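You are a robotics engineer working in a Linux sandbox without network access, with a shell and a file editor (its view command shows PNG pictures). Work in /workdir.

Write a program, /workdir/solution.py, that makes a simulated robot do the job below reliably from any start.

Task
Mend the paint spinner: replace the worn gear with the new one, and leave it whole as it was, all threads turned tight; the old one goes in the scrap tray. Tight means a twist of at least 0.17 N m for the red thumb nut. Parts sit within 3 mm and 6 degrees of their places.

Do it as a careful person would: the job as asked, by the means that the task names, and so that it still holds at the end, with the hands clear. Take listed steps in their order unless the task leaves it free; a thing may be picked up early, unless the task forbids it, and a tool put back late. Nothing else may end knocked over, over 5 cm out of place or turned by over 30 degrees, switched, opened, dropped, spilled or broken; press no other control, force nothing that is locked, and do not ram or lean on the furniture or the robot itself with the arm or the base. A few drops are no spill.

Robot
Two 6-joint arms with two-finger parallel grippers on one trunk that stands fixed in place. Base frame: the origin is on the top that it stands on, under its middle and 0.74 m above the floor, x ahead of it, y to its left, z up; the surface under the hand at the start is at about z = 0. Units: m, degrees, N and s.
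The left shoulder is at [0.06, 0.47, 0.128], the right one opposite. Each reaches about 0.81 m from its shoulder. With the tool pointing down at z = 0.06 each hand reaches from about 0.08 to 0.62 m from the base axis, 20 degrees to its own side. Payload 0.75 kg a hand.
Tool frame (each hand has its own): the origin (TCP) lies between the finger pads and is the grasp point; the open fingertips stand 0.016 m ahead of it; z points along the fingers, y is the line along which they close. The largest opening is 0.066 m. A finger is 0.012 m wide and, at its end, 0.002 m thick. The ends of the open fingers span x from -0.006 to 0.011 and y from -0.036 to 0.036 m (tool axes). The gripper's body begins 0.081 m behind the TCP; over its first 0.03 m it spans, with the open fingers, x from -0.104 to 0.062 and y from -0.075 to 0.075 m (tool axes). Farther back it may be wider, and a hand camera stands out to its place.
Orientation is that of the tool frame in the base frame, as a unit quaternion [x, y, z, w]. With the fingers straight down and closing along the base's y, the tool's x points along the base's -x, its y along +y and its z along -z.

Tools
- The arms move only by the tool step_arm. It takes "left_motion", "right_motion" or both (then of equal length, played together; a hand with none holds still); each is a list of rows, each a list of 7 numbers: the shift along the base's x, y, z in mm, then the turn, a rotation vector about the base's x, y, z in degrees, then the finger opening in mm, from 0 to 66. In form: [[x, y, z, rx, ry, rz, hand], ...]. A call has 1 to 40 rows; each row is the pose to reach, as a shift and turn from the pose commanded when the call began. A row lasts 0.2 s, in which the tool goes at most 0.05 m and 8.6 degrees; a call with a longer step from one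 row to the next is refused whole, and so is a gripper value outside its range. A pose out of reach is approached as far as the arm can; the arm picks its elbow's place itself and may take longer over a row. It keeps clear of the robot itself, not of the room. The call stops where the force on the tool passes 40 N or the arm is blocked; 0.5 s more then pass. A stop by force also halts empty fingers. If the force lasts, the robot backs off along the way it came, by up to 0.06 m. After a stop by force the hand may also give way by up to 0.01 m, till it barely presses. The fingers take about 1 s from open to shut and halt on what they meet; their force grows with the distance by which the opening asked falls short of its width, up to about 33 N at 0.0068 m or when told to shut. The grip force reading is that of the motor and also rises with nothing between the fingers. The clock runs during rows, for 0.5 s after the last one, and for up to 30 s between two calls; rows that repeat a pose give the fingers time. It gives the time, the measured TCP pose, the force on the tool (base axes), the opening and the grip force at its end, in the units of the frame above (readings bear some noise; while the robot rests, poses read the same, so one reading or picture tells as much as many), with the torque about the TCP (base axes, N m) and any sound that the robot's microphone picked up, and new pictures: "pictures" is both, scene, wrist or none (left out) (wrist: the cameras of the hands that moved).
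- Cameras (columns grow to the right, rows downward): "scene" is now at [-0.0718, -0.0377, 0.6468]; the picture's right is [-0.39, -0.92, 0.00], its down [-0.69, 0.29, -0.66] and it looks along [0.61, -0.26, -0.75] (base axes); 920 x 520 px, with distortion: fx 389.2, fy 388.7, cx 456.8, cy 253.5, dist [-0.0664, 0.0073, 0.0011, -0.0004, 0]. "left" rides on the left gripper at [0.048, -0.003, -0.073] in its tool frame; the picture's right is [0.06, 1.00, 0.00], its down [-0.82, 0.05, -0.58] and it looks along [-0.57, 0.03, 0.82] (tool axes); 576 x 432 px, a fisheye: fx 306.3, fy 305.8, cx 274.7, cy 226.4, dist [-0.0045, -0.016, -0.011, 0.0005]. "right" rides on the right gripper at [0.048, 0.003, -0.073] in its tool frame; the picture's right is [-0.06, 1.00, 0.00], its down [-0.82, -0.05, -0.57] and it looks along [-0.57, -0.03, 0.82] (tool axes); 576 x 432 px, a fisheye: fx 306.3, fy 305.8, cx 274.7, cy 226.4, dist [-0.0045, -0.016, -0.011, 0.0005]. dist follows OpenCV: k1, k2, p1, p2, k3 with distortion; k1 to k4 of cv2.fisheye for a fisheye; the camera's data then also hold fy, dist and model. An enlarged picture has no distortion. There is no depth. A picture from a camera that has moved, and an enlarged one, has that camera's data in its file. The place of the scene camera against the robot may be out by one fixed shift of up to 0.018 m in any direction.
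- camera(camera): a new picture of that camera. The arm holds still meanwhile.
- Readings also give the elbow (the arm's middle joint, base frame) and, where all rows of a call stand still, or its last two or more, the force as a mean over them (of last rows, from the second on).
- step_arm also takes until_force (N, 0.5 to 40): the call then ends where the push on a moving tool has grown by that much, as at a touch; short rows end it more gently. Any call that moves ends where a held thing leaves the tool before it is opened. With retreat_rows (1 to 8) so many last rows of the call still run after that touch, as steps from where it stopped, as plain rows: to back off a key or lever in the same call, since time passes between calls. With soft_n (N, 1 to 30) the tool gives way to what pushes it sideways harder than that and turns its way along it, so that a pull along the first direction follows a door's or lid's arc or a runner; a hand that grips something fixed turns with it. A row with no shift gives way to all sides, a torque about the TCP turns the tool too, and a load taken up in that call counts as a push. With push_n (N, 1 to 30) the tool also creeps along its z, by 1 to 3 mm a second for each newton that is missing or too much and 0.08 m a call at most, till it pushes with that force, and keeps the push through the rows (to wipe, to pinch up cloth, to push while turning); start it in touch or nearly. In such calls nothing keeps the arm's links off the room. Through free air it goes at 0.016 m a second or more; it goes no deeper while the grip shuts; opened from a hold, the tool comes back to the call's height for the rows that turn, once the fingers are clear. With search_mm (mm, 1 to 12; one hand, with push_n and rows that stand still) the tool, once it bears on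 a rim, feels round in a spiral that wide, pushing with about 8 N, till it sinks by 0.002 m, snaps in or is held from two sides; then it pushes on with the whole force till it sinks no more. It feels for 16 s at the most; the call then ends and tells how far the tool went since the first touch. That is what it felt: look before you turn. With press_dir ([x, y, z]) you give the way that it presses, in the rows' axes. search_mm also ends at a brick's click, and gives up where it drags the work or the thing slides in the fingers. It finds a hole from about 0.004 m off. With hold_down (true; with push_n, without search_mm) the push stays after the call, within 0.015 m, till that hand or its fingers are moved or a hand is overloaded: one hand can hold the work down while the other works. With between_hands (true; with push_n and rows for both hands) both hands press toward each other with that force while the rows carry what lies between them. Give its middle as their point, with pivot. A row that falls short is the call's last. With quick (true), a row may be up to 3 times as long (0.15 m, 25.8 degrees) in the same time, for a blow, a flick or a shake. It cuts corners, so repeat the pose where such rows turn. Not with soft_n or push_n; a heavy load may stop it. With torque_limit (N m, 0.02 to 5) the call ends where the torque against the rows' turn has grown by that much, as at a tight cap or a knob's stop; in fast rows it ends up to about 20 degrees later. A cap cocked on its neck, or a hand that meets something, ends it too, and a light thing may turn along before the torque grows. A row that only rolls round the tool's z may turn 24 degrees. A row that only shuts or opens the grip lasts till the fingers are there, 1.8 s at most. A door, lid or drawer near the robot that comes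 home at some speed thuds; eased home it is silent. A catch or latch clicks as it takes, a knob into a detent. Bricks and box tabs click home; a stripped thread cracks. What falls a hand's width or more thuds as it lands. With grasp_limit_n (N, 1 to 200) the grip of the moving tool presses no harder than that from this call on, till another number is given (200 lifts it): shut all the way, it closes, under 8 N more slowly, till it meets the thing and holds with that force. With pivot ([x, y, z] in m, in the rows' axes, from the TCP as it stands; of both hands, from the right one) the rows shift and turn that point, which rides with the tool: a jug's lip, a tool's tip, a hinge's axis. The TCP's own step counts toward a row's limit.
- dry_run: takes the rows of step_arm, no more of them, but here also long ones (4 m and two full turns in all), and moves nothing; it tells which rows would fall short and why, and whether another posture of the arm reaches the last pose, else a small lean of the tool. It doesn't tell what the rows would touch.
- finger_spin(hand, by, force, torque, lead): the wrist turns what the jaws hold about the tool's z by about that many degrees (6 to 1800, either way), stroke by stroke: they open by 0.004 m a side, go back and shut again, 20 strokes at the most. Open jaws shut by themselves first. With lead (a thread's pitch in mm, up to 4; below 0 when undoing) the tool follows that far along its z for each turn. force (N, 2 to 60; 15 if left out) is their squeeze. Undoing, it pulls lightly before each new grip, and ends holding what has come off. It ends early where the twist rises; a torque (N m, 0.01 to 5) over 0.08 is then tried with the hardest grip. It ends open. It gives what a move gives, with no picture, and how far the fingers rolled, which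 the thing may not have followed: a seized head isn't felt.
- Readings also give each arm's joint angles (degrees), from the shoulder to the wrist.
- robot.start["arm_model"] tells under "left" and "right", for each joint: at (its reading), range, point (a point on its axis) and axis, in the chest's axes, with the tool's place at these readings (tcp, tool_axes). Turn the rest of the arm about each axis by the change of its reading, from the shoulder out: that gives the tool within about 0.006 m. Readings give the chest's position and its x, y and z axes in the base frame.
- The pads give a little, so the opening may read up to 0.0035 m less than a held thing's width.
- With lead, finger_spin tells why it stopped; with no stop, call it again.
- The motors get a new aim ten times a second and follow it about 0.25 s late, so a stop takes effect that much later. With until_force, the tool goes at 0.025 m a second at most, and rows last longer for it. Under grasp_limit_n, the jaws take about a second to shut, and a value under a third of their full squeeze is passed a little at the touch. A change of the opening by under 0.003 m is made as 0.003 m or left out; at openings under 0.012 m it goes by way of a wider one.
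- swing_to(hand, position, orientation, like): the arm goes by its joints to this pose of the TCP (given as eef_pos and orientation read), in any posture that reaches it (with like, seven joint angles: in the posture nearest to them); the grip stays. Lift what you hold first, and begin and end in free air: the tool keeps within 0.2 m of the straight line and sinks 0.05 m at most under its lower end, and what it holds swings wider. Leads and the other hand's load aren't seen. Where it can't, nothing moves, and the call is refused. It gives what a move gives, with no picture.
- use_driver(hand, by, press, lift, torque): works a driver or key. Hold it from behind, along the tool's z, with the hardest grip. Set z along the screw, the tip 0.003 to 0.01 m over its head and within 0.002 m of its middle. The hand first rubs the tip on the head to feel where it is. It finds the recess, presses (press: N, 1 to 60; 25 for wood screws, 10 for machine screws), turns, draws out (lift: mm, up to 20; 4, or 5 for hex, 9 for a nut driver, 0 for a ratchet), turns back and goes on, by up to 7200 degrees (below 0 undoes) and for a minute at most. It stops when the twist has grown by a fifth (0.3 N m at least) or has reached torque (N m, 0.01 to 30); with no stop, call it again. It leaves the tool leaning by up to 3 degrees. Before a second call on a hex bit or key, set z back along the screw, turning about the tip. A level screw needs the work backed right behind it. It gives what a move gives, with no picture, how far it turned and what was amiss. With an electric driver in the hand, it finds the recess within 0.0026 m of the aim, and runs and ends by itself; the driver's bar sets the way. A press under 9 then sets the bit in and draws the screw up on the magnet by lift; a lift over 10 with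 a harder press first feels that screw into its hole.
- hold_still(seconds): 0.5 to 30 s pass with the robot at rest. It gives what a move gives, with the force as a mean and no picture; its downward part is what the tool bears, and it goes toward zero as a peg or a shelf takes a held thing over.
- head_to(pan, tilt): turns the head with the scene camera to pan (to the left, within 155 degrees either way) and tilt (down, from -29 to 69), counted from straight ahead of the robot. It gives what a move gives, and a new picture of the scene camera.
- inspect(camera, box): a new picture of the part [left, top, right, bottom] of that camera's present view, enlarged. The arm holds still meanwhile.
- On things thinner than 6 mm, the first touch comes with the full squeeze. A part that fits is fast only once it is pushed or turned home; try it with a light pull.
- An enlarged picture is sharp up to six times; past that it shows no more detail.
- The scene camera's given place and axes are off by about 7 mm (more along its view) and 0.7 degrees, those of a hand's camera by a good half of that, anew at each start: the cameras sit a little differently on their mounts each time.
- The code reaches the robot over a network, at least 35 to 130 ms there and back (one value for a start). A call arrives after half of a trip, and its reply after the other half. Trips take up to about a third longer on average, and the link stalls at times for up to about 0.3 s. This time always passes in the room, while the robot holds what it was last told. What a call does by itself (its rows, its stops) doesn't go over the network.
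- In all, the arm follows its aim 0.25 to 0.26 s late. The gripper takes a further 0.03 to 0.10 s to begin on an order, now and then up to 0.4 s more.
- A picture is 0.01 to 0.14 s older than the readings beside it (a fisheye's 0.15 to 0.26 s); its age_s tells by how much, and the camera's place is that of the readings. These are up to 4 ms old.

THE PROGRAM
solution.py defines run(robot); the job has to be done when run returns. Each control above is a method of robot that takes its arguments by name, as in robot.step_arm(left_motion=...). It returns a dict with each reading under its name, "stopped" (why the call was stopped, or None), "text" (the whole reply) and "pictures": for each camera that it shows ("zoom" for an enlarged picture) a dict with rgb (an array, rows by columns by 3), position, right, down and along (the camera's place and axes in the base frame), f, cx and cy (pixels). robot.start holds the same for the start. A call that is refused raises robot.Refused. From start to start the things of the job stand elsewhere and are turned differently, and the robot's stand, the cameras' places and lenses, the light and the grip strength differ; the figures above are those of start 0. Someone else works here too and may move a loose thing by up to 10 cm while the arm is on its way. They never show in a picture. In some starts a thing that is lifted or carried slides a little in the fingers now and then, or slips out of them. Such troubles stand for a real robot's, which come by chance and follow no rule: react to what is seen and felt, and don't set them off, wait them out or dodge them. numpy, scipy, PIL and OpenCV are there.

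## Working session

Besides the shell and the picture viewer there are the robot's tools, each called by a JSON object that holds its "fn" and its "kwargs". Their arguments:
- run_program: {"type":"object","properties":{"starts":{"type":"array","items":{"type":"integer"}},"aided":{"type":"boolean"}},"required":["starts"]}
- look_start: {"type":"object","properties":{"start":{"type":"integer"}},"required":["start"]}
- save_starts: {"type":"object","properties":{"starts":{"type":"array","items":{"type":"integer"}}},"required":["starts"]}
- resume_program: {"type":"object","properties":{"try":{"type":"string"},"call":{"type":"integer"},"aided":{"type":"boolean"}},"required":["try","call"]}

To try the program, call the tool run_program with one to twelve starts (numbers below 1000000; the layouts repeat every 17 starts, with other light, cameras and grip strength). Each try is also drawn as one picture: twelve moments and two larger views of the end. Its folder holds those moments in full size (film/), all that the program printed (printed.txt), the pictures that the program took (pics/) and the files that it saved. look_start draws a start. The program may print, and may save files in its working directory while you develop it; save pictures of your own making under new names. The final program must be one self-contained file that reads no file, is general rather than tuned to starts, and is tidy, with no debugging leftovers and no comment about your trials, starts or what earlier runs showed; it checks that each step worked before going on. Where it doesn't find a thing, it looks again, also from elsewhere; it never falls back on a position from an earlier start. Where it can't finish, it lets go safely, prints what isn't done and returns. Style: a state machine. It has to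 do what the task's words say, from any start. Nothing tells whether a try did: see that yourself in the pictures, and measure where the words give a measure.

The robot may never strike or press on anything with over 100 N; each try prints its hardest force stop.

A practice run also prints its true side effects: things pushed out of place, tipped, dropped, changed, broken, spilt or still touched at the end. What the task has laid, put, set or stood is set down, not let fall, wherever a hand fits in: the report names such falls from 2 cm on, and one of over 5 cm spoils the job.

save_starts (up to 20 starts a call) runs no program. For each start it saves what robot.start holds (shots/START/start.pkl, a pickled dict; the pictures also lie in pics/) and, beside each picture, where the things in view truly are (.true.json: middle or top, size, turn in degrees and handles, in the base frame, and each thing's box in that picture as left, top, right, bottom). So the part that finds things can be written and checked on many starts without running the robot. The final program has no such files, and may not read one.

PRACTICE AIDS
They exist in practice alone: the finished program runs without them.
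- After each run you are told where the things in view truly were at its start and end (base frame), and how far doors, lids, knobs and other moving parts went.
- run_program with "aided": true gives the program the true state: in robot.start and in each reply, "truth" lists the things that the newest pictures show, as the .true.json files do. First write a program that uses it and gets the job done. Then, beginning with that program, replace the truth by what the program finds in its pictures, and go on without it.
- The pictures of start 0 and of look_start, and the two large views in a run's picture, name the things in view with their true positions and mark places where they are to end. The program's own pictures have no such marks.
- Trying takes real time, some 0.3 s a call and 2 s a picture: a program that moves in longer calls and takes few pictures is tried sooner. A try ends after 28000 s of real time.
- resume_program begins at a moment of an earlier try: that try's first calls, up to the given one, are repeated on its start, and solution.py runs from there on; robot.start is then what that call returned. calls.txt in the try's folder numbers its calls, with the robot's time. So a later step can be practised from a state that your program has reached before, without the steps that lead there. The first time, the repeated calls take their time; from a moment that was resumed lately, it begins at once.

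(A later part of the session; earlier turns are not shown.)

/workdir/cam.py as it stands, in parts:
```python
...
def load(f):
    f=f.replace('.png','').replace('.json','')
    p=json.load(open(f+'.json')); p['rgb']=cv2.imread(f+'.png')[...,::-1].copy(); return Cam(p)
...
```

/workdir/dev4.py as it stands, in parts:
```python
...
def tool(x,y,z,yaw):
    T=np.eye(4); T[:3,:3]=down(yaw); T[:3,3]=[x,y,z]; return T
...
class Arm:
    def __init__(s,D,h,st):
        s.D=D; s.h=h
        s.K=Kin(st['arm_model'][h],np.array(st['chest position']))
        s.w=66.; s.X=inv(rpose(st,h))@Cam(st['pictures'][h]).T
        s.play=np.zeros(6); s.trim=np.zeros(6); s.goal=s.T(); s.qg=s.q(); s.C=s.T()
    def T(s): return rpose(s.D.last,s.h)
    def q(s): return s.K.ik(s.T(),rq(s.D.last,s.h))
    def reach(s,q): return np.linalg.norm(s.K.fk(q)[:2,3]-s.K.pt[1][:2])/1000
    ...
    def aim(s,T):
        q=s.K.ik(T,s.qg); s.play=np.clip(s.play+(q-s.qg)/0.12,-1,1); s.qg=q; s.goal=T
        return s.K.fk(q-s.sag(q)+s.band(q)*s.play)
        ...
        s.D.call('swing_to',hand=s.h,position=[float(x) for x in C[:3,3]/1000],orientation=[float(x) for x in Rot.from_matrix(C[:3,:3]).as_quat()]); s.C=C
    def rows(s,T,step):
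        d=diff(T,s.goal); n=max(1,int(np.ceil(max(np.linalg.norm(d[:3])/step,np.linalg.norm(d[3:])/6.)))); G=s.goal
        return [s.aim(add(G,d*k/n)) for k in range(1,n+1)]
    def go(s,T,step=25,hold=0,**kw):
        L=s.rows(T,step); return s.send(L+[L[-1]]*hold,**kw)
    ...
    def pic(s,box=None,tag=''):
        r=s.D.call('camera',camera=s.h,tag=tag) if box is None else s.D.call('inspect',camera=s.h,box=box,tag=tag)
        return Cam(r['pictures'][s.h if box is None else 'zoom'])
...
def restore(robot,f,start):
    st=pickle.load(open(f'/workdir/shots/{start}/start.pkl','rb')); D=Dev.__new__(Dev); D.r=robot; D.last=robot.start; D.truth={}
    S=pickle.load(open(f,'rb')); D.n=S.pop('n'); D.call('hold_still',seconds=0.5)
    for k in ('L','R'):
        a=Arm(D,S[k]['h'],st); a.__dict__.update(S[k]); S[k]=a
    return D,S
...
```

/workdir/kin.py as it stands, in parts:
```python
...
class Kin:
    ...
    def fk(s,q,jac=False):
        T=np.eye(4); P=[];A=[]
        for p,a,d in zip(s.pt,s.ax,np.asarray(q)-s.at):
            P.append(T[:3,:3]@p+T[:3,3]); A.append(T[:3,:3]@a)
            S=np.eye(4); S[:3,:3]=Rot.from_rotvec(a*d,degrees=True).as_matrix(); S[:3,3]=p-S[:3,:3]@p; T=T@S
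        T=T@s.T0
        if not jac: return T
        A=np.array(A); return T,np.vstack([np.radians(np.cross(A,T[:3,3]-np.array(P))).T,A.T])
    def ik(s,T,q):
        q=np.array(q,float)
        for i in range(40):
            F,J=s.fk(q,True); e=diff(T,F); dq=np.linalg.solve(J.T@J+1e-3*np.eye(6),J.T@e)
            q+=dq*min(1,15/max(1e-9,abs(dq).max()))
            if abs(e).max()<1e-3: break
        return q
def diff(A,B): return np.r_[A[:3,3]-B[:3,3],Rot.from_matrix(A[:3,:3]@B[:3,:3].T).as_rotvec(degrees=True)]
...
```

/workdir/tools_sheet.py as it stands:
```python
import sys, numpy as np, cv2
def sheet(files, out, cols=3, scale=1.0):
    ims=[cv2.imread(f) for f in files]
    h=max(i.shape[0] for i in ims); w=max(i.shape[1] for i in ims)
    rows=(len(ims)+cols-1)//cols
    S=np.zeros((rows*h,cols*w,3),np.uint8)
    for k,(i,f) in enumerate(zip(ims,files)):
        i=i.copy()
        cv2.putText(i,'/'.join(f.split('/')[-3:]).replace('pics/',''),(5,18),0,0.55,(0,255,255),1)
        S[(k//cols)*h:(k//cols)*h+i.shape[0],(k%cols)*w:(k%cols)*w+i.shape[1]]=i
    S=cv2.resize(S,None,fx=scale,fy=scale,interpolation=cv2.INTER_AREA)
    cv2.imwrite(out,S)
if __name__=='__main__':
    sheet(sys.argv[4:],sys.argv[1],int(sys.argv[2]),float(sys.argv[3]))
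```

{"fn": "resume_program", "kwargs": {"try": "runs/009_start0", "call": 127, "aided": true}}

```text
start 0: the program ran to its end; ended at 260 s after 80 calls; force stops 0; side effects: none; picture: runs/014_start0/film.png
truly, at the start (base frame, m): paint spinner base middle [0.298, -0.077, 0.049], turned -97.0 degrees; new gear middle [0.44, -0.135, 0.019], turned -151.0 degrees; grey platter middle [0.298, -0.077, 0.068], turned -97.0 degrees; red thumb nut middle [0.298, -0.077, 0.085], turned -97.0 degrees; spinner scrap top [0.303, -0.295, 0.012], turned -70.0 degrees; scrap tray middle [0.303, -0.295, 0.021], turned -70.0 degrees; brown work board middle [0.35, -0.132, 0.004], turned -90.0 degrees; leaflet middle [0.627, -0.014, 0.133], turned -92.0 degrees
truly, at the end (base frame, m): paint spinner base middle [0.298, -0.077, 0.049], turned -97.0 degrees; new gear middle [0.44, -0.135, 0.019], turned -151.0 degrees; black gear middle [0.421, -0.218, 0.016], turned -105.0 degrees; orange gear bridge middle [0.111, -0.088, 0.005], turned -167.0 degrees; grey platter middle [0.083, -0.218, 0.01], turned -91.0 degrees; red thumb nut middle [0.134, -0.014, 0.007], turned 36.0 degrees; worn gear middle [0.305, -0.292, 0.023], turned -108.0 degrees; spinner scrap top [0.303, -0.295, 0.012], turned -70.0 degrees; brown work board middle [0.35, -0.132, 0.004], turned -90.0 degrees; scrap tray middle [0.303, -0.295, 0.021], turned -70.0 degrees; leaflet middle [0.627, -0.014, 0.133], turned -92.0 degrees
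 114.4] err [-0.15 -1.34  1.34  0.01  0.2   0.09] F [-0.2, 0.7, -4.8] w 0.0274 17.4 
   truth paint spinner base [0.298, -0.077, 0.049] -97.0 0 [0.008, 0.089]
   truth orange gear bridge [0.297, -0.077, 0.105] -97.0 0 [0.1, 0.111]
set 143 196.0 [110.  -91.   15.1] err [ 0.   -1.    6.1  -0.   -0.   -0.02] F [0.0, -1.9, 18.8] w 0.0274 18.1 
   truth orange gear bridge [0.111, -0.089, 0.007] -167.0 1 [0.001, 0.012]
grip 145 197.3 [108.2 -83.6  15.6] err [-1.8   6.4   6.6   1.87 -0.3   0.1 ] F [0.4, 2.8, 9.4] w 0.0454 0.1 
   truth orange gear bridge [0.111, -0.088, 0.005] -167.0 0 [0.0, 0.01]
t 88.32647156715393
settle 155 [ 0.7   0.42  1.36  0.15 -0.21  0.07]
down 157 209.7 [296.4 -77.9  57.7] err [ 0.    0.18 -0.36 -0.08  0.13  0.25] F [-0.2, 0.8, 2.9] w 0.0394 0.1 
grip 160 211.3 [297.8 -79.6  56.1] err [ 1.4  -1.52 -1.96 -0.16  0.05  0.18] F [1.6, 1.1, 4.9] w 0.0187 17.9 
lift 162 215.0 [298.1 -78.8 124.4] err [ 1.7  -0.72  1.34 -0.09 -0.03  0.09] F [0.6, 0.8, -4.6] w 0.0181 18.9 
   truth paint spinner base [0.298, -0.077, 0.049] -97.0 0 [0.008, 0.089]
   truth black gear [0.299, -0.075, 0.108] -110.0 0 [0.1, 0.116]
set 168 220.8 [ 421.6 -221.8   32.2] err [ 1.6  -1.8   4.2  -0.17 -0.15  0.06] F [-0.8, -0.4, 13.3] w 0.0181 19.3 
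   truth black gear [0.421, -0.218, 0.016] -105.0 0 [0.008, 0.023]
grip 170 222.1 [ 423.7 -221.7   29.2] err [ 3.7  -1.7   1.2  -0.1  -0.4  -0.11] F [-0.7, -0.6, 4.2] w 0.0398 0.1 
   truth black gear [0.421, -0.218, 0.016] -105.0 0 [0.008, 0.023]
t 164.22085309028625
settle 179 [ 0.06 -1.54  1.38  0.18  0.11 -0.25]
settle 180 [ 0.16  0.56  0.68  0.08 -0.13 -0.09]
down 182 235.2 [ 290.9 -111.1   56.2] err [ 0.04 -0.46  1.92  0.31 -0.15  0.17] F [-0.2, 1.3, 3.3] w 0.0362 0.1 
grip 185 236.9 [ 293.4 -113.5   54.3] err [ 2.54 -2.86  0.02 -0.18 -0.11 -0.07] F [3.0, 2.4, 4.1] w 0.0137 18.8 
lift 187 239.9 [ 293.3 -113.   101.8] err [ 2.44 -2.36  2.52  0.2  -0.39 -0.24] F [1.2, 0.4, -5.0] w 0.0137 18.5 
   truth paint spinner base [0.298, -0.077, 0.049] -97.0 0 [0.008, 0.089]
   truth worn gear [0.294, -0.109, 0.083] -111.0 1 [0.072, 0.094]
set 193 245.5 [ 304.9 -294.7   41. ] err [ 1.9   0.3   6.    0.53 -0.75  0.22] F [-2.0, -0.3, 16.3] w 0.0137 18.6 
   truth worn gear [0.305, -0.292, 0.022] -108.0 0 [0.012, 0.033]
grip 195 246.8 [ 303.5 -295.6   35.8] err [ 0.5  -0.6   0.8   0.08 -0.08  0.06] F [0.8, 1.5, 1.8] w 0.0355 0.1 
   truth worn gear [0.305, -0.292, 0.023] -108.0 0 [0.012, 0.033]
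CHECKPOINT empty 207
t 248.69895339012146
```

```bash
cd /workdir; head -c 1500 runs/014_start0/printed.txt; ls runs/014_start0/pics | grep png | tr '\n' ' '
```

```text
[295.78 -78.34   2.07  -0.75   0.23 -99.58]
settle 130 [-0.55 -0.66  1.26  0.02  0.12  0.07]
down 132 183.8 [296.3 -79.   63.5] err [-0.15 -0.94  0.44 -0.17  0.05 -0.07] F [0.4, 1.2, 2.7] w 0.046 0.2 
grip 135 185.6 [297.4 -80.   62.2] err [ 0.95 -1.94 -0.86 -0.25 -0.02  0.18] F [-1.6, -3.1, 2.5] w 0.0274 17.3 
lift 137 188.8 [296.3 -79.4 114.4] err [-0.15 -1.34  1.34  0.01  0.2   0.09] F [-0.2, 0.7, -4.8] w 0.0274 17.4 
   truth paint spinner base [0.298, -0.077, 0.049] -97.0 0 [0.008, 0.089]
   truth orange gear bridge [0.297, -0.077, 0.105] -97.0 0 [0.1, 0.111]
set 143 196.0 [110.  -91.   15.1] err [ 0.   -1.    6.1  -0.   -0.   -0.02] F [0.0, -1.9, 18.8] w 0.0274 18.1 
   truth orange gear bridge [0.111, -0.089, 0.007] -167.0 1 [0.001, 0.012]
grip 145 197.3 [108.2 -83.6  15.6] err [-1.8   6.4   6.6   1.87 -0.3   0.1 ] F [0.4, 2.8, 9.4] w 0.0454 0.1 
   truth orange gear bridge [0.111, -0.088, 0.005] -167.0 0 [0.0, 0.01]
t 88.32647156715393
settle 155 [ 0.7   0.42  1.36  0.15 -0.21  0.07]
down 157 209.7 [296.4 -77.9  57.7] err [ 0.    0.18 -0.36 -0.08  0.13  0.25] F [-0.2, 0.8, 2.9] w 0.0394 0.1 
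grip 160 211.3 [297.8 -79.6  56.1] err [ 1.4  -1.52 -1.96 -0.16  0.05  0.18] F [1.6, 1.1, 4.9] w 0.0187 17.9 
lift 162 215.0 [298.1 -78.8 124.4] err [ 1.7  -0.72  1.34 -0.09 -0.03  0.09] F [0.6, 0.8, -4.6] w 0.0181 18.9 
   truth paint spinner base [0.298, -0.077, 0.049] -97.0 0 [0.008, 0.089]
   truth black gear [0.299, -0.075, 0.108] -110.0 0 [0.1, 0.116]
set 168 220.8 [ 421.6 -157_zoom.png 161_right.png 163_right.png 164_zoom.png 166_zoom.png 169_right.png 170_zoom.png 175_zoom.png 179_right.png 180_zoom.png 183_right.png 184_zoom.png 185_scene.png 186_zoom.png 188_right.png 190_right.png 191_zoom.png 193_zoom.png 196_right.png 197_zoom.png 202_zoom.png 205_right.png 206_zoom.png 210_right.png 211_zoom.png 212_zoom.png 215_right.png 217_right.png 218_zoom.png 220_zoom.png 223_right.png 224_zoom.png 229_zoom.png 232_right.png 233_zoom.png 236_right.png 237_zoom.png 238_zoom.png 241_right.png 242_zoom.png 
```

```bash
cd /workdir; python tools_sheet.py view/s.png 4 0.85 runs/014_start0/pics/{169_right,170_zoom,180_zoom,183_right,191_zoom,196_right,197_zoom,206_zoom,211_zoom,218_zoom,224_zoom,233_zoom}.png;  python tools_sheet.py view/s2.png 2 1 runs/014_start0/pics/{186_zoom,238_zoom,237_zoom,242_zoom}.png
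```

```text
(no output)
```

View /workdir/view/s.png

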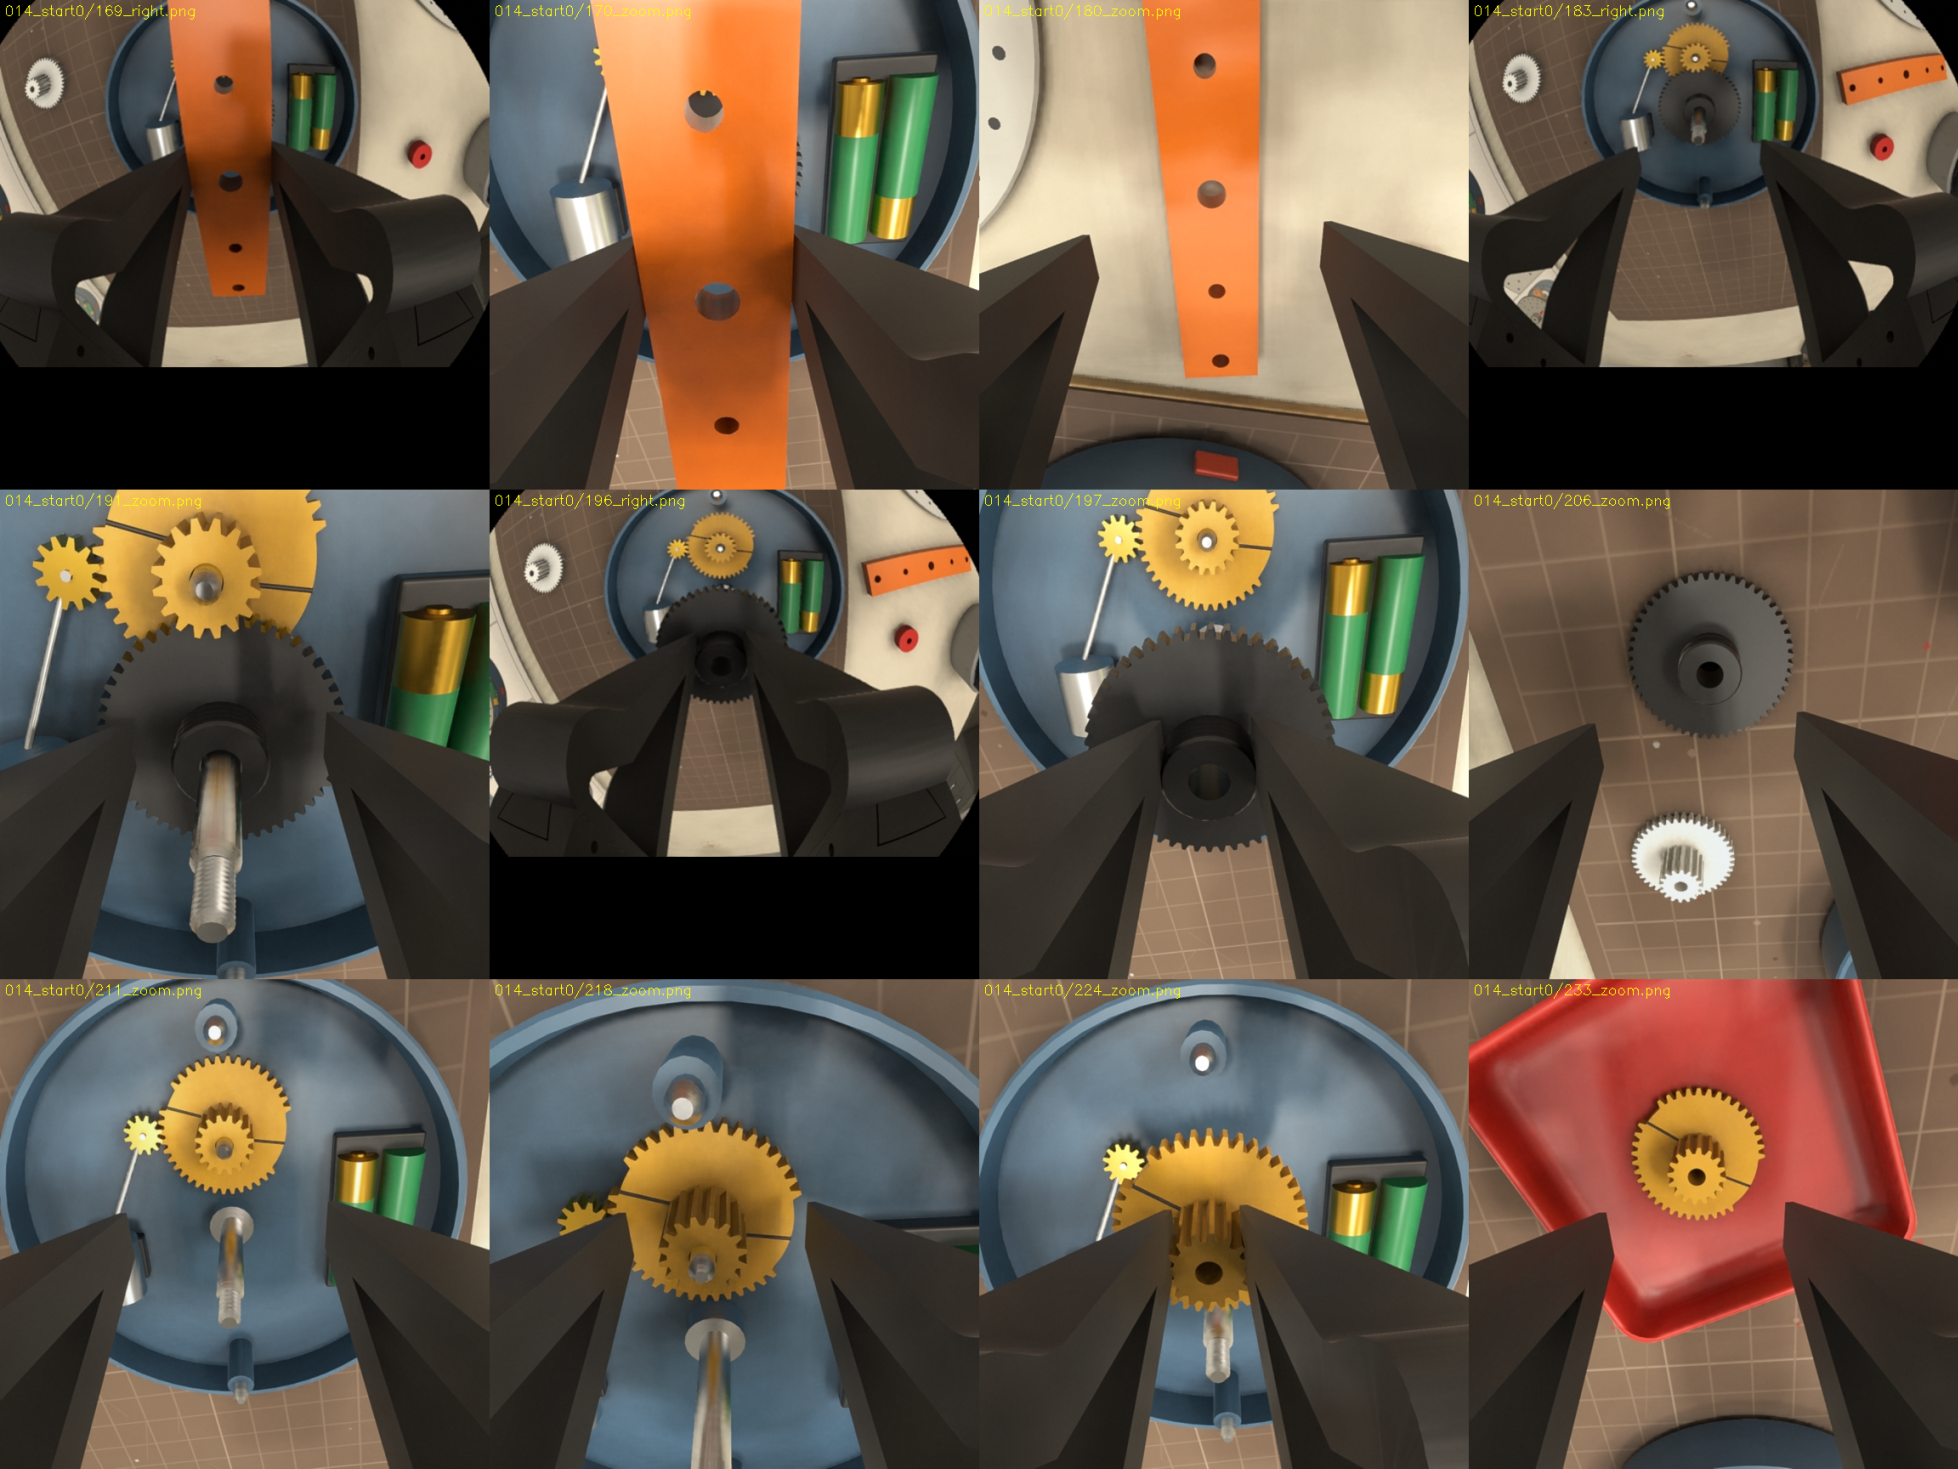

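View /workdir/view/s2.png

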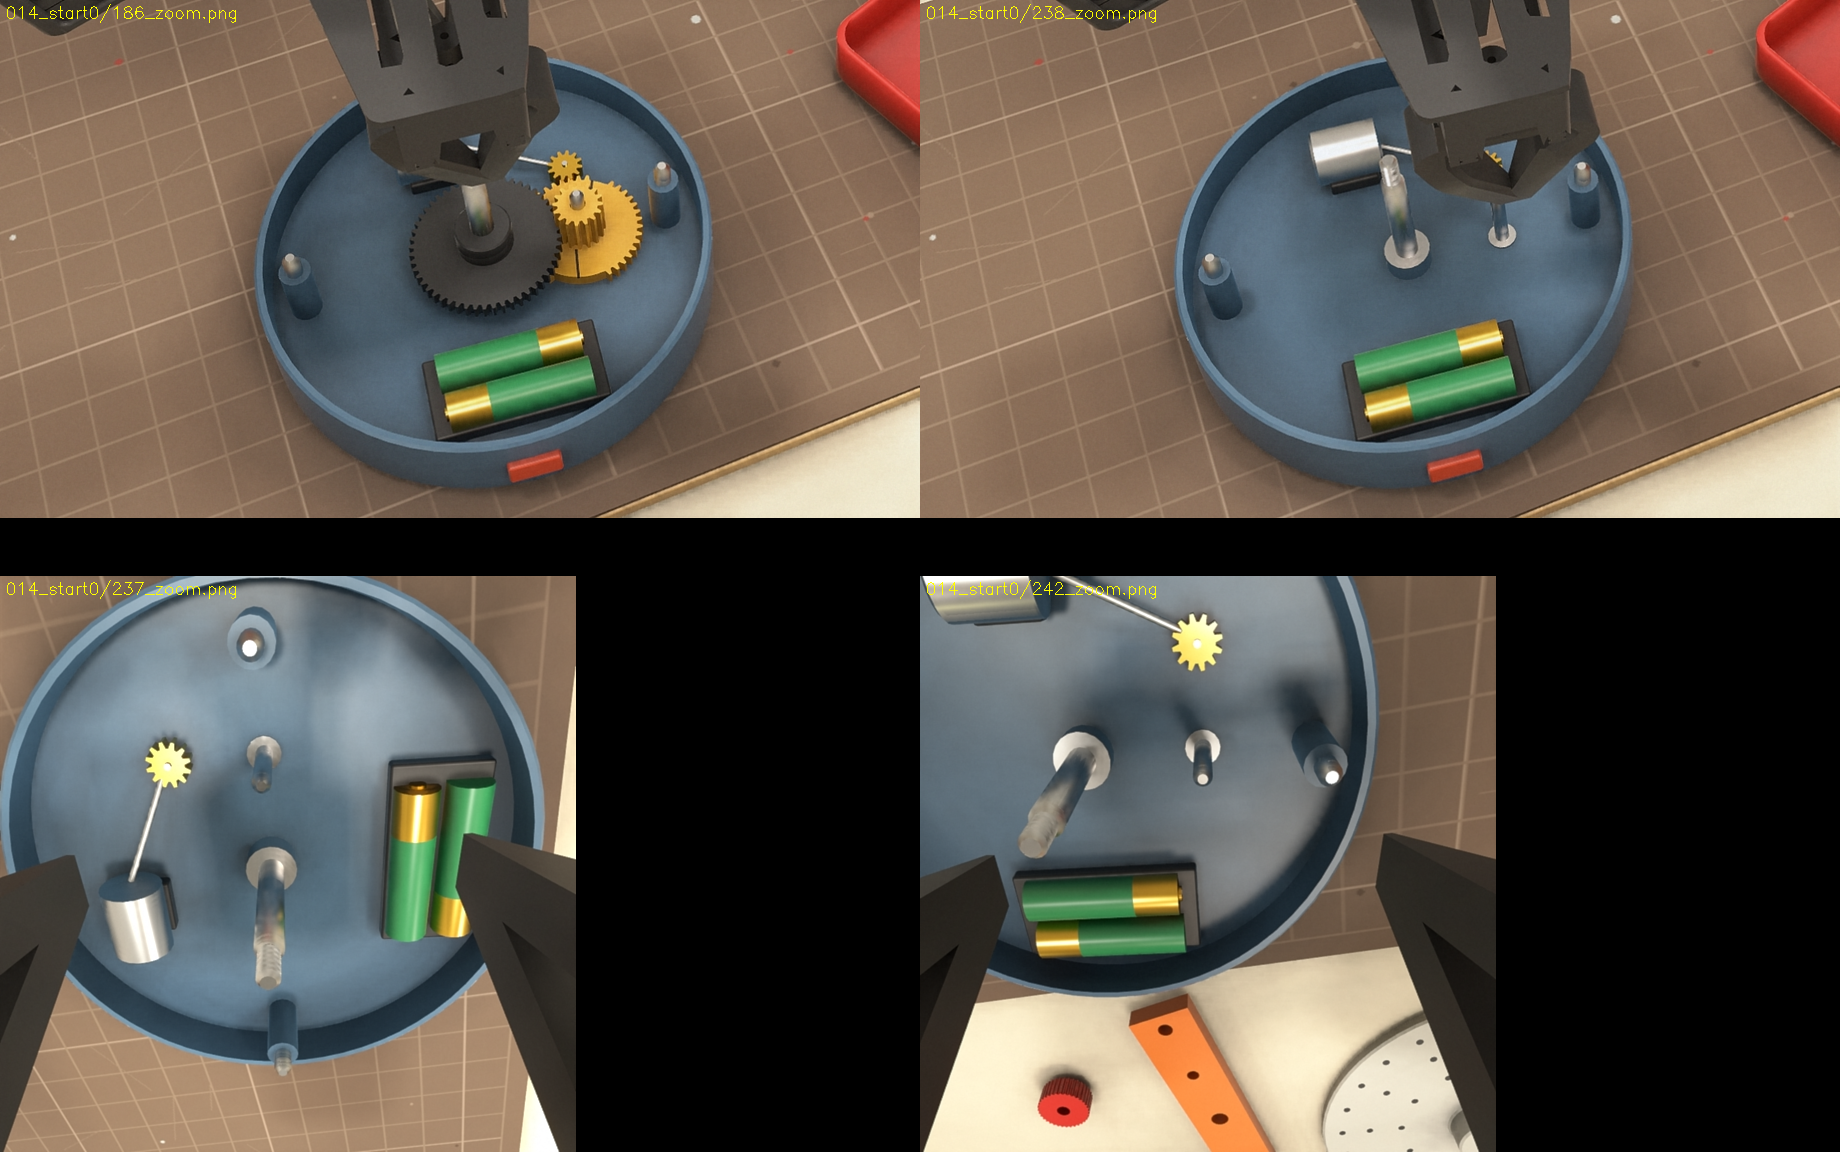

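```bash
cd /workdir; cat > e12.py <<'E'
def run(robot):
    t0=time.time()
    D,S=restore(robot,'/workdir/runs/014_start0/ck_empty.pkl',0); R=S['R']; B=S['B']; c=S['c']
    out=[]
    def views(name,x,y,z,yaws,box):
        for yaw in yaws:
            R.go(tool(x,y,z,yaw),hold=2)
            out.append((name,R.T(),R.pic(),R.pic(box)))
    views('base',296,-79,115,(-100,-30,40,-170),[130,10,430,310])
    views('base',293,-113,85,(-100,),[130,10,430,310])
    R.go(tool(293,-113,125,-100));R.go(tool(440,-138,125,-100))
    views('white',440,-138,70,(-100,-30,40,-170),[200,110,360,270])
    views('white',440,-138,45,(-100,),[190,130,370,310])
    R.go(tool(440,-138,70,-100))
    views('black',421,-221,65,(-100,-30,40,-170),[190,100,370,280])
    R.go(tool(421,-221,125,-100));R.go(tool(110,-90,125,-170))
    views('bridge',110,-90,75,(-170,-100,-30),[110,20,450,360])
    views('nut',134,-16,50,(-30,40,-100),[220,140,340,260])
    R.go(tool(134,-16,125,-100))
    views('platter',83,-220,90,(-100,-30,40),[180,80,380,280])
    pickle.dump([(n,T,a.__dict__,b.__dict__) for n,T,a,b in out],open('out.pkl','wb'))
    print('t',time.time()-t0)
E
cat devlib.py kin.py cam.py dev4.py e12.py > solution.py; tail -3 runs/014_start0/calls.txt
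```

```text
205 256.1 s camera
206 256.2 s inspect
207 260.3 s step_arm
```

{"fn": "resume_program", "kwargs": {"try": "runs/014_start0", "call": 207}}

```text
start 0: the program ran to its end; ended at 310 s after 76 calls; force stops 0; side effects: none; picture: runs/015_start0/film.png
truly, at the start (base frame, m): paint spinner base middle [0.298, -0.077, 0.049], turned -97.0 degrees; new gear middle [0.44, -0.135, 0.019], turned -151.0 degrees; grey platter middle [0.298, -0.077, 0.068], turned -97.0 degrees; red thumb nut middle [0.298, -0.077, 0.085], turned -97.0 degrees; spinner scrap top [0.303, -0.295, 0.012], turned -70.0 degrees; scrap tray middle [0.303, -0.295, 0.021], turned -70.0 degrees; brown work board middle [0.35, -0.132, 0.004], turned -90.0 degrees; leaflet middle [0.627, -0.014, 0.133], turned -92.0 degrees
truly, at the end (base frame, m): paint spinner base middle [0.298, -0.077, 0.049], turned -97.0 degrees; new gear middle [0.44, -0.135, 0.019], turned -151.0 degrees; black gear middle [0.421, -0.219, 0.016], turned -94.0 degrees; orange gear bridge middle [0.111, -0.087, 0.005], turned -167.0 degrees; grey platter middle [0.083, -0.218, 0.01], turned -91.0 degrees; red thumb nut middle [0.134, -0.014, 0.007], turned 36.0 degrees; worn gear middle [0.304, -0.292, 0.023], turned -107.0 degrees; spinner scrap top [0.303, -0.295, 0.012], turned -70.0 degrees; scrap tray middle [0.303, -0.295, 0.021], turned -70.0 degrees; brown work board middle [0.35, -0.132, 0.004], turned -90.0 degrees
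t 160.01689100265503
```

```bash
cd /workdir; python - <<'E'
import pickle,cv2,numpy as np
o=pickle.load(open('runs/015_start0/out.pkl','rb'))
ims=[b['rgb'][...,::-1] for n,T,a,b in o]
print([(i,n) for i,(n,T,a,b) in enumerate(o)])
sel=[0,1,2,4,5,6,9,10,11,14,15,16,17,18,20,21]
S=np.vstack([np.hstack([ims[i] for i in sel[k:k+4]]) for k in range(0,16,4)])
cv2.imwrite('view/s.png',cv2.resize(S,None,fx=.85,fy=.85,interpolation=cv2.INTER_AREA))
E
```

```text
[(0, 'base'), (1, 'base'), (2, 'base'), (3, 'base'), (4, 'base'), (5, 'white'), (6, 'white'), (7, 'white'), (8, 'white'), (9, 'white'), (10, 'black'), (11, 'black'), (12, 'black'), (13, 'black'), (14, 'bridge'), (15, 'bridge'), (16, 'bridge'), (17, 'nut'), (18, 'nut'), (19, 'nut'), (20, 'platter'), (21, 'platter'), (22, 'platter')]
```

View /workdir/view/s.png

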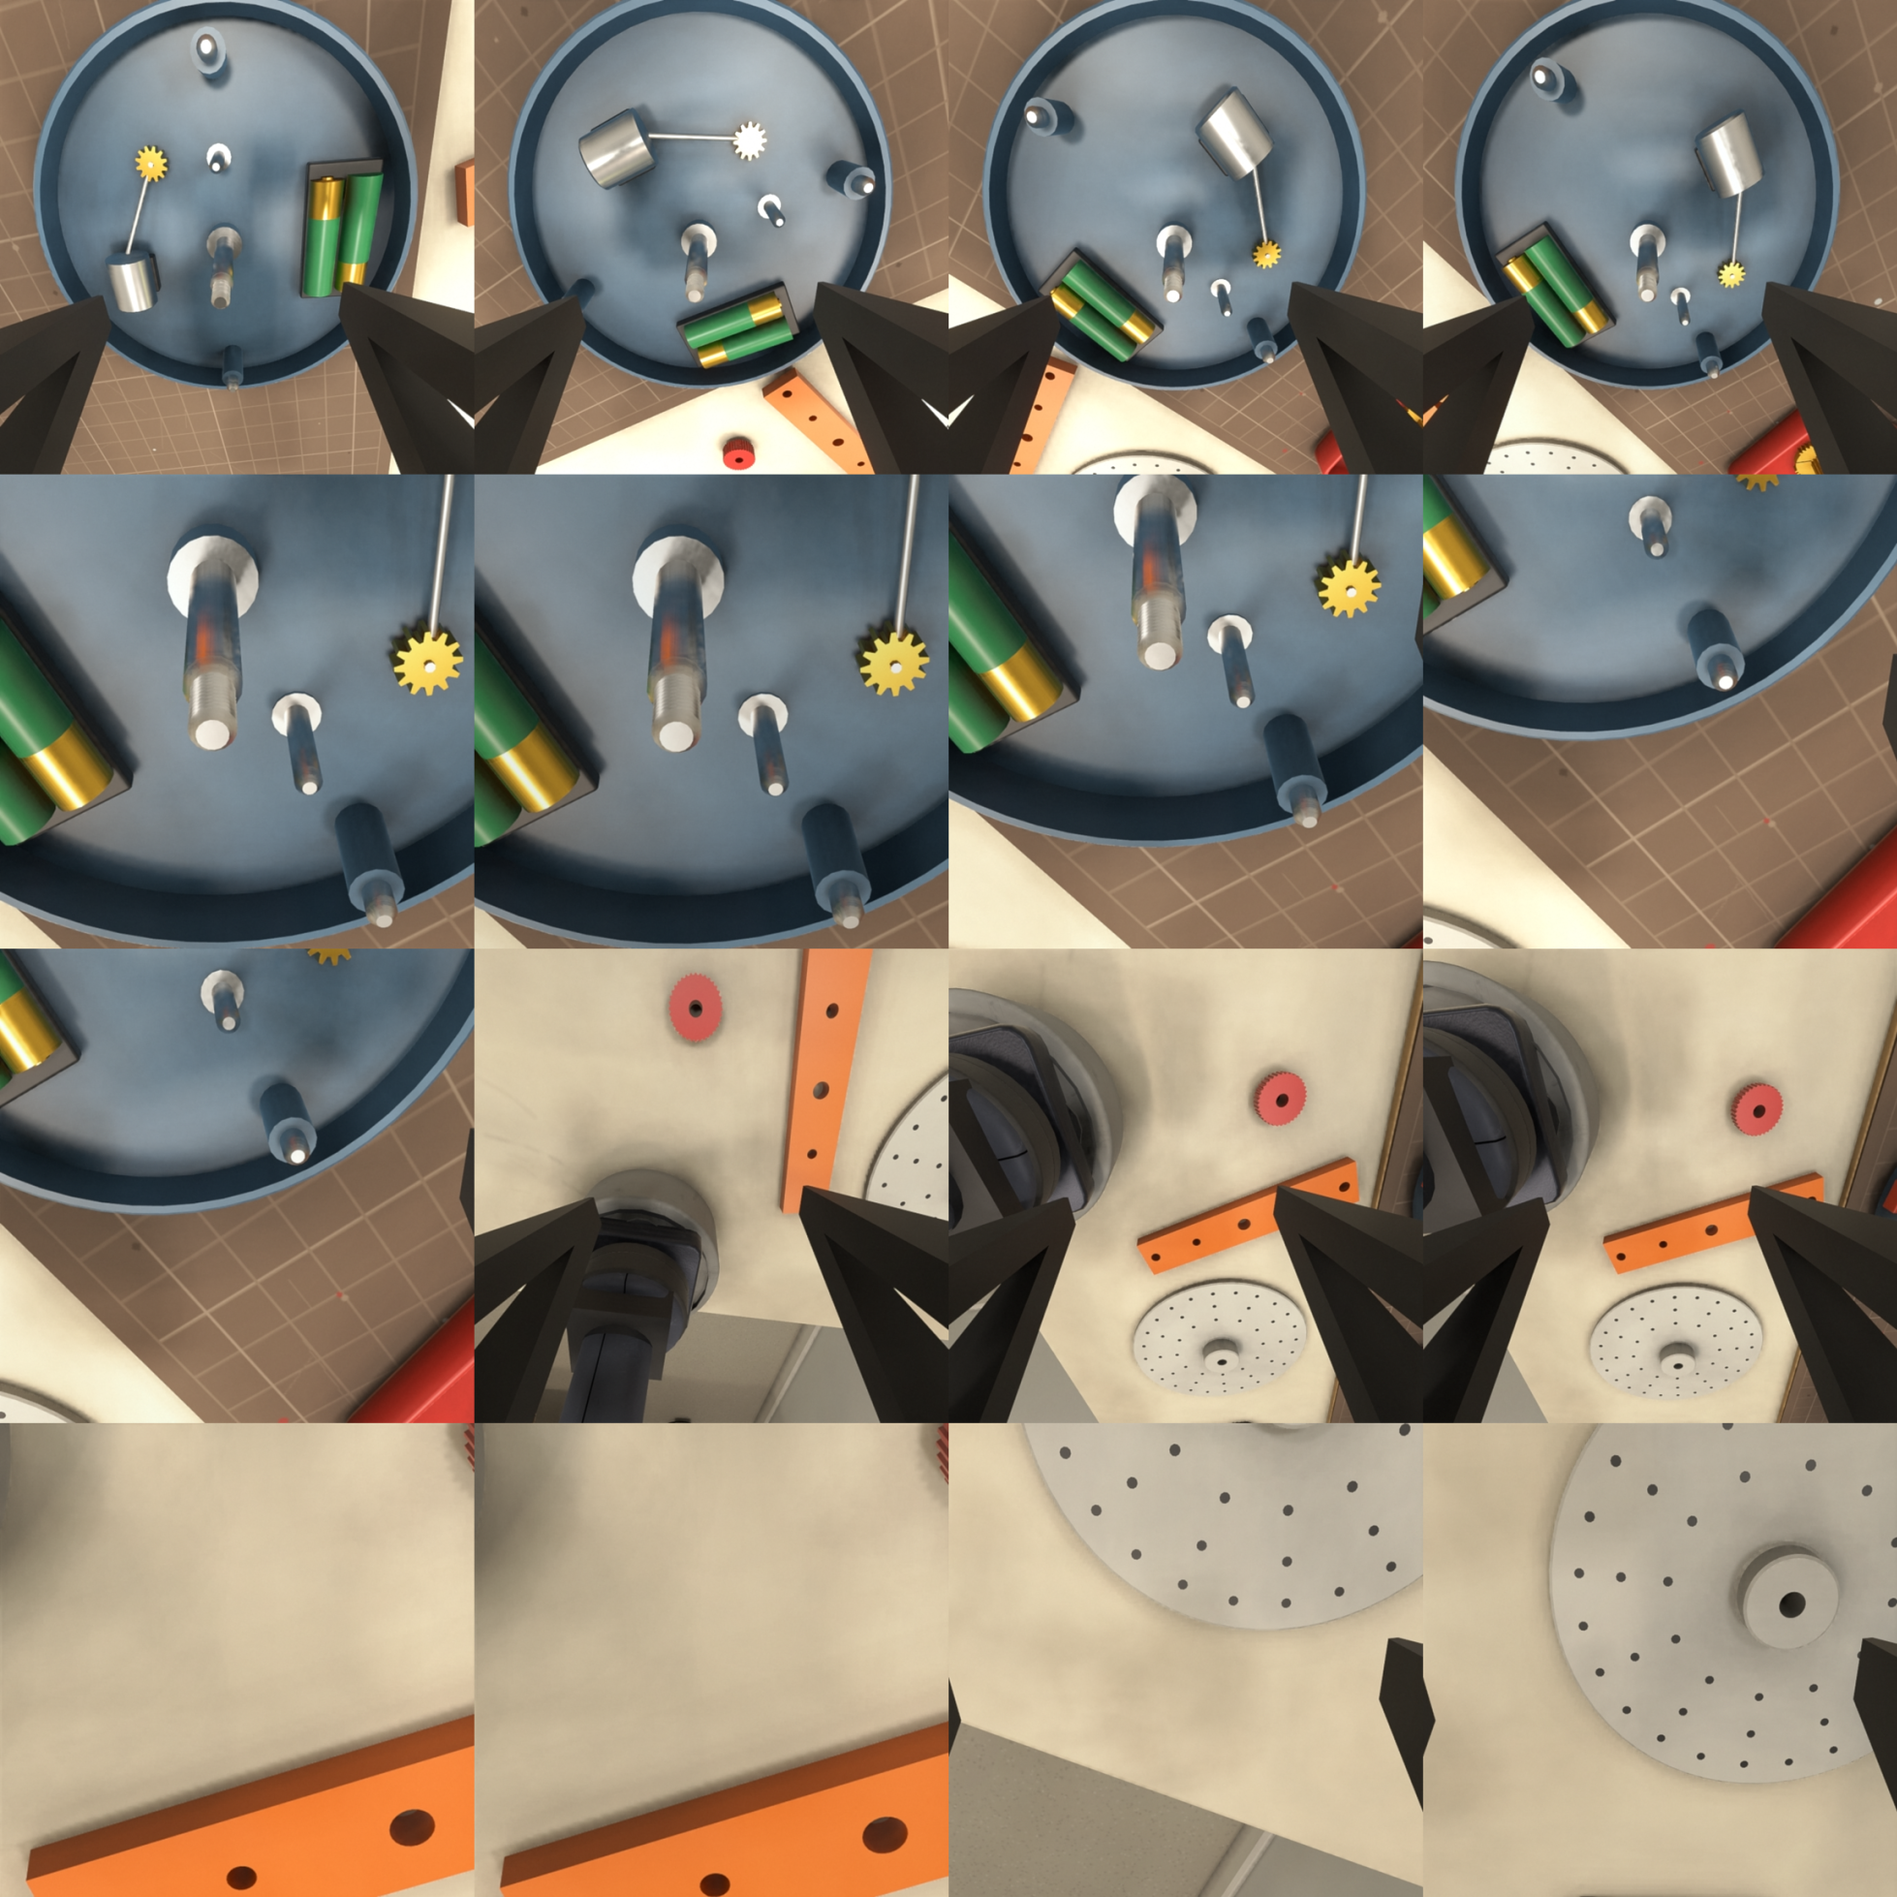

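```bash
cd /workdir; python - <<'E'
import re,pickle,numpy as np
s=open('dev4.py').read()
old=s[s.index("    def rows(s,T,step):"):s.index("    def go(s")]
new='''    def solve(s,T):
        q=s.K.ik(T,s.qg); q[5]=(q[5]+180)%360-180; return q
    def rows(s,T,step):
        q0,q1=s.qg,s.solve(T); G=s.goal; d=T[:3,3]-G[:3,3]
        turn=max(np.linalg.norm(diff(T,G)[3:]),abs((q1-q0)[5]-(q1-q0)[0]))
        n=max(1,int(np.ceil(max(np.linalg.norm(d)/step,turn/6.)))); L=[]
        for k in range(1,n+1):
            W=s.K.fk(q0+(q1-q0)*k/n); W[:3,3]=G[:3,3]+d*k/n; L.append(s.aim(W))
        return L
'''
s=s.replace(old,new).replace("        return r\n    def swing","        if np.linalg.norm(diff(s.T(),s.goal)[:3])>20 or 'short' in r['text']: print('FAR',s.D.n,diff(s.T(),s.goal),r['text'][:300])\n        return r\n    def swing")
open('dev4.py','w').write(s)
st=pickle.load(open('shots/0/start.pkl','rb')); m=st['arm_model']['right']
for k,v in m.items(): print(k,v)
E
sed -i 's/(-100,-30,40,-170)/(-170,-100,-30,40)/' e12.py; cat devlib.py kin.py cam.py dev4.py e12.py > solution.py
```

```text
at [27.34, -7.41, 0.0, 96.34, 0.0, 92.14, 27.21]
range [[-175.0, 175.0], [-104.0, 70.0], [0.0, 0.0], [2.0, 178.0], [-175.0, 175.0], [-105.0, 126.0], [-175.0, 175.0]]
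point [[0.06, -0.47, -0.048], [0.06, -0.47, 0.0], [0.06, -0.47, 0.0], [0.0781, -0.4606, 0.3052], [0.2557, -0.3688, 0.3089], [0.3445, -0.3229, 0.3108], [0.3428, -0.3238, 0.2061]]
axis [[0.0, 0.0, 1.0], [-0.4593, 0.8883, 0.0], [0.0, 0.0, 0.0], [-0.4593, 0.8883, 0.0], [0.8881, 0.4593, 0.0186], [-0.4593, 0.8883, 0.0], [-0.0167, -0.0087, -0.9998]]
slides [False, False, False, False, False, False, False]
tcp [0.3413, -0.3246, 0.1111]
tool_axes [[-0.9999, -0.0015, 0.0159], [-0.0016, 1.0, -0.0086], [-0.0159, -0.0087, -0.9998]]
```

```bash
cd /workdir; sed -i 's/,40)/,20)/; s/-30,40,-100/20,-30,-100/' e12.py; grep views e12.py; cat devlib.py kin.py cam.py dev4.py e12.py > solution.py
```

```text
    def views(name,x,y,z,yaws,box):
    views('base',296,-79,115,(-170,-100,-30,20),[130,10,430,310])
    views('base',293,-113,85,(-100,),[130,10,430,310])
    views('white',440,-138,70,(-170,-100,-30,20),[200,110,360,270])
    views('white',440,-138,45,(-100,),[190,130,370,310])
    views('black',421,-221,65,(-170,-100,-30,20),[190,100,370,280])
    views('bridge',110,-90,75,(-170,-100,-30),[110,20,450,360])
    views('nut',134,-16,50,(20,-30,-100),[220,140,340,260])
    views('platter',83,-220,90,(-100,-30,20),[180,80,380,280])
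```

{"fn": "resume_program", "kwargs": {"try": "runs/014_start0", "call": 207}}

```text
start 0: the program ran to its end; ended at 356 s after 76 calls; force stops 0; side effects: none; picture: runs/016_start0/film.png
truly, at the start (base frame, m): paint spinner base middle [0.298, -0.077, 0.049], turned -97.0 degrees; new gear middle [0.44, -0.135, 0.019], turned -151.0 degrees; grey platter middle [0.298, -0.077, 0.068], turned -97.0 degrees; red thumb nut middle [0.298, -0.077, 0.085], turned -97.0 degrees; spinner scrap top [0.303, -0.295, 0.012], turned -70.0 degrees; scrap tray middle [0.303, -0.295, 0.021], turned -70.0 degrees; brown work board middle [0.35, -0.132, 0.004], turned -90.0 degrees; leaflet middle [0.627, -0.014, 0.133], turned -92.0 degrees
truly, at the end (base frame, m): paint spinner base middle [0.298, -0.077, 0.049], turned -97.0 degrees; new gear middle [0.44, -0.135, 0.019], turned -151.0 degrees; black gear middle [0.421, -0.219, 0.016], turned -94.0 degrees; orange gear bridge middle [0.111, -0.087, 0.005], turned -167.0 degrees; grey platter middle [0.083, -0.218, 0.01], turned -91.0 degrees; red thumb nut middle [0.134, -0.014, 0.007], turned 36.0 degrees; worn gear middle [0.304, -0.292, 0.023], turned -107.0 degrees; spinner scrap top [0.303, -0.295, 0.012], turned -70.0 degrees; scrap tray middle [0.303, -0.295, 0.021], turned -70.0 degrees; brown work board middle [0.35, -0.132, 0.004], turned -90.0 degrees
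t 233.0926251411438
```

```bash
cd /workdir; python - <<'E'
import pickle,cv2,numpy as np
o=pickle.load(open('runs/016_start0/out.pkl','rb'))
ims=[b['rgb'][...,::-1] for n,T,a,b in o]
sel=[1,4,6,9,11,13,14,15,17,19,20,22]
S=np.vstack([np.hstack([ims[i] for i in sel[k:k+4]]) for k in range(0,12,4)])
cv2.imwrite('view/s.png',cv2.resize(S,None,fx=.85,fy=.85,interpolation=cv2.INTER_AREA))
E
```

```text
(no output)
```

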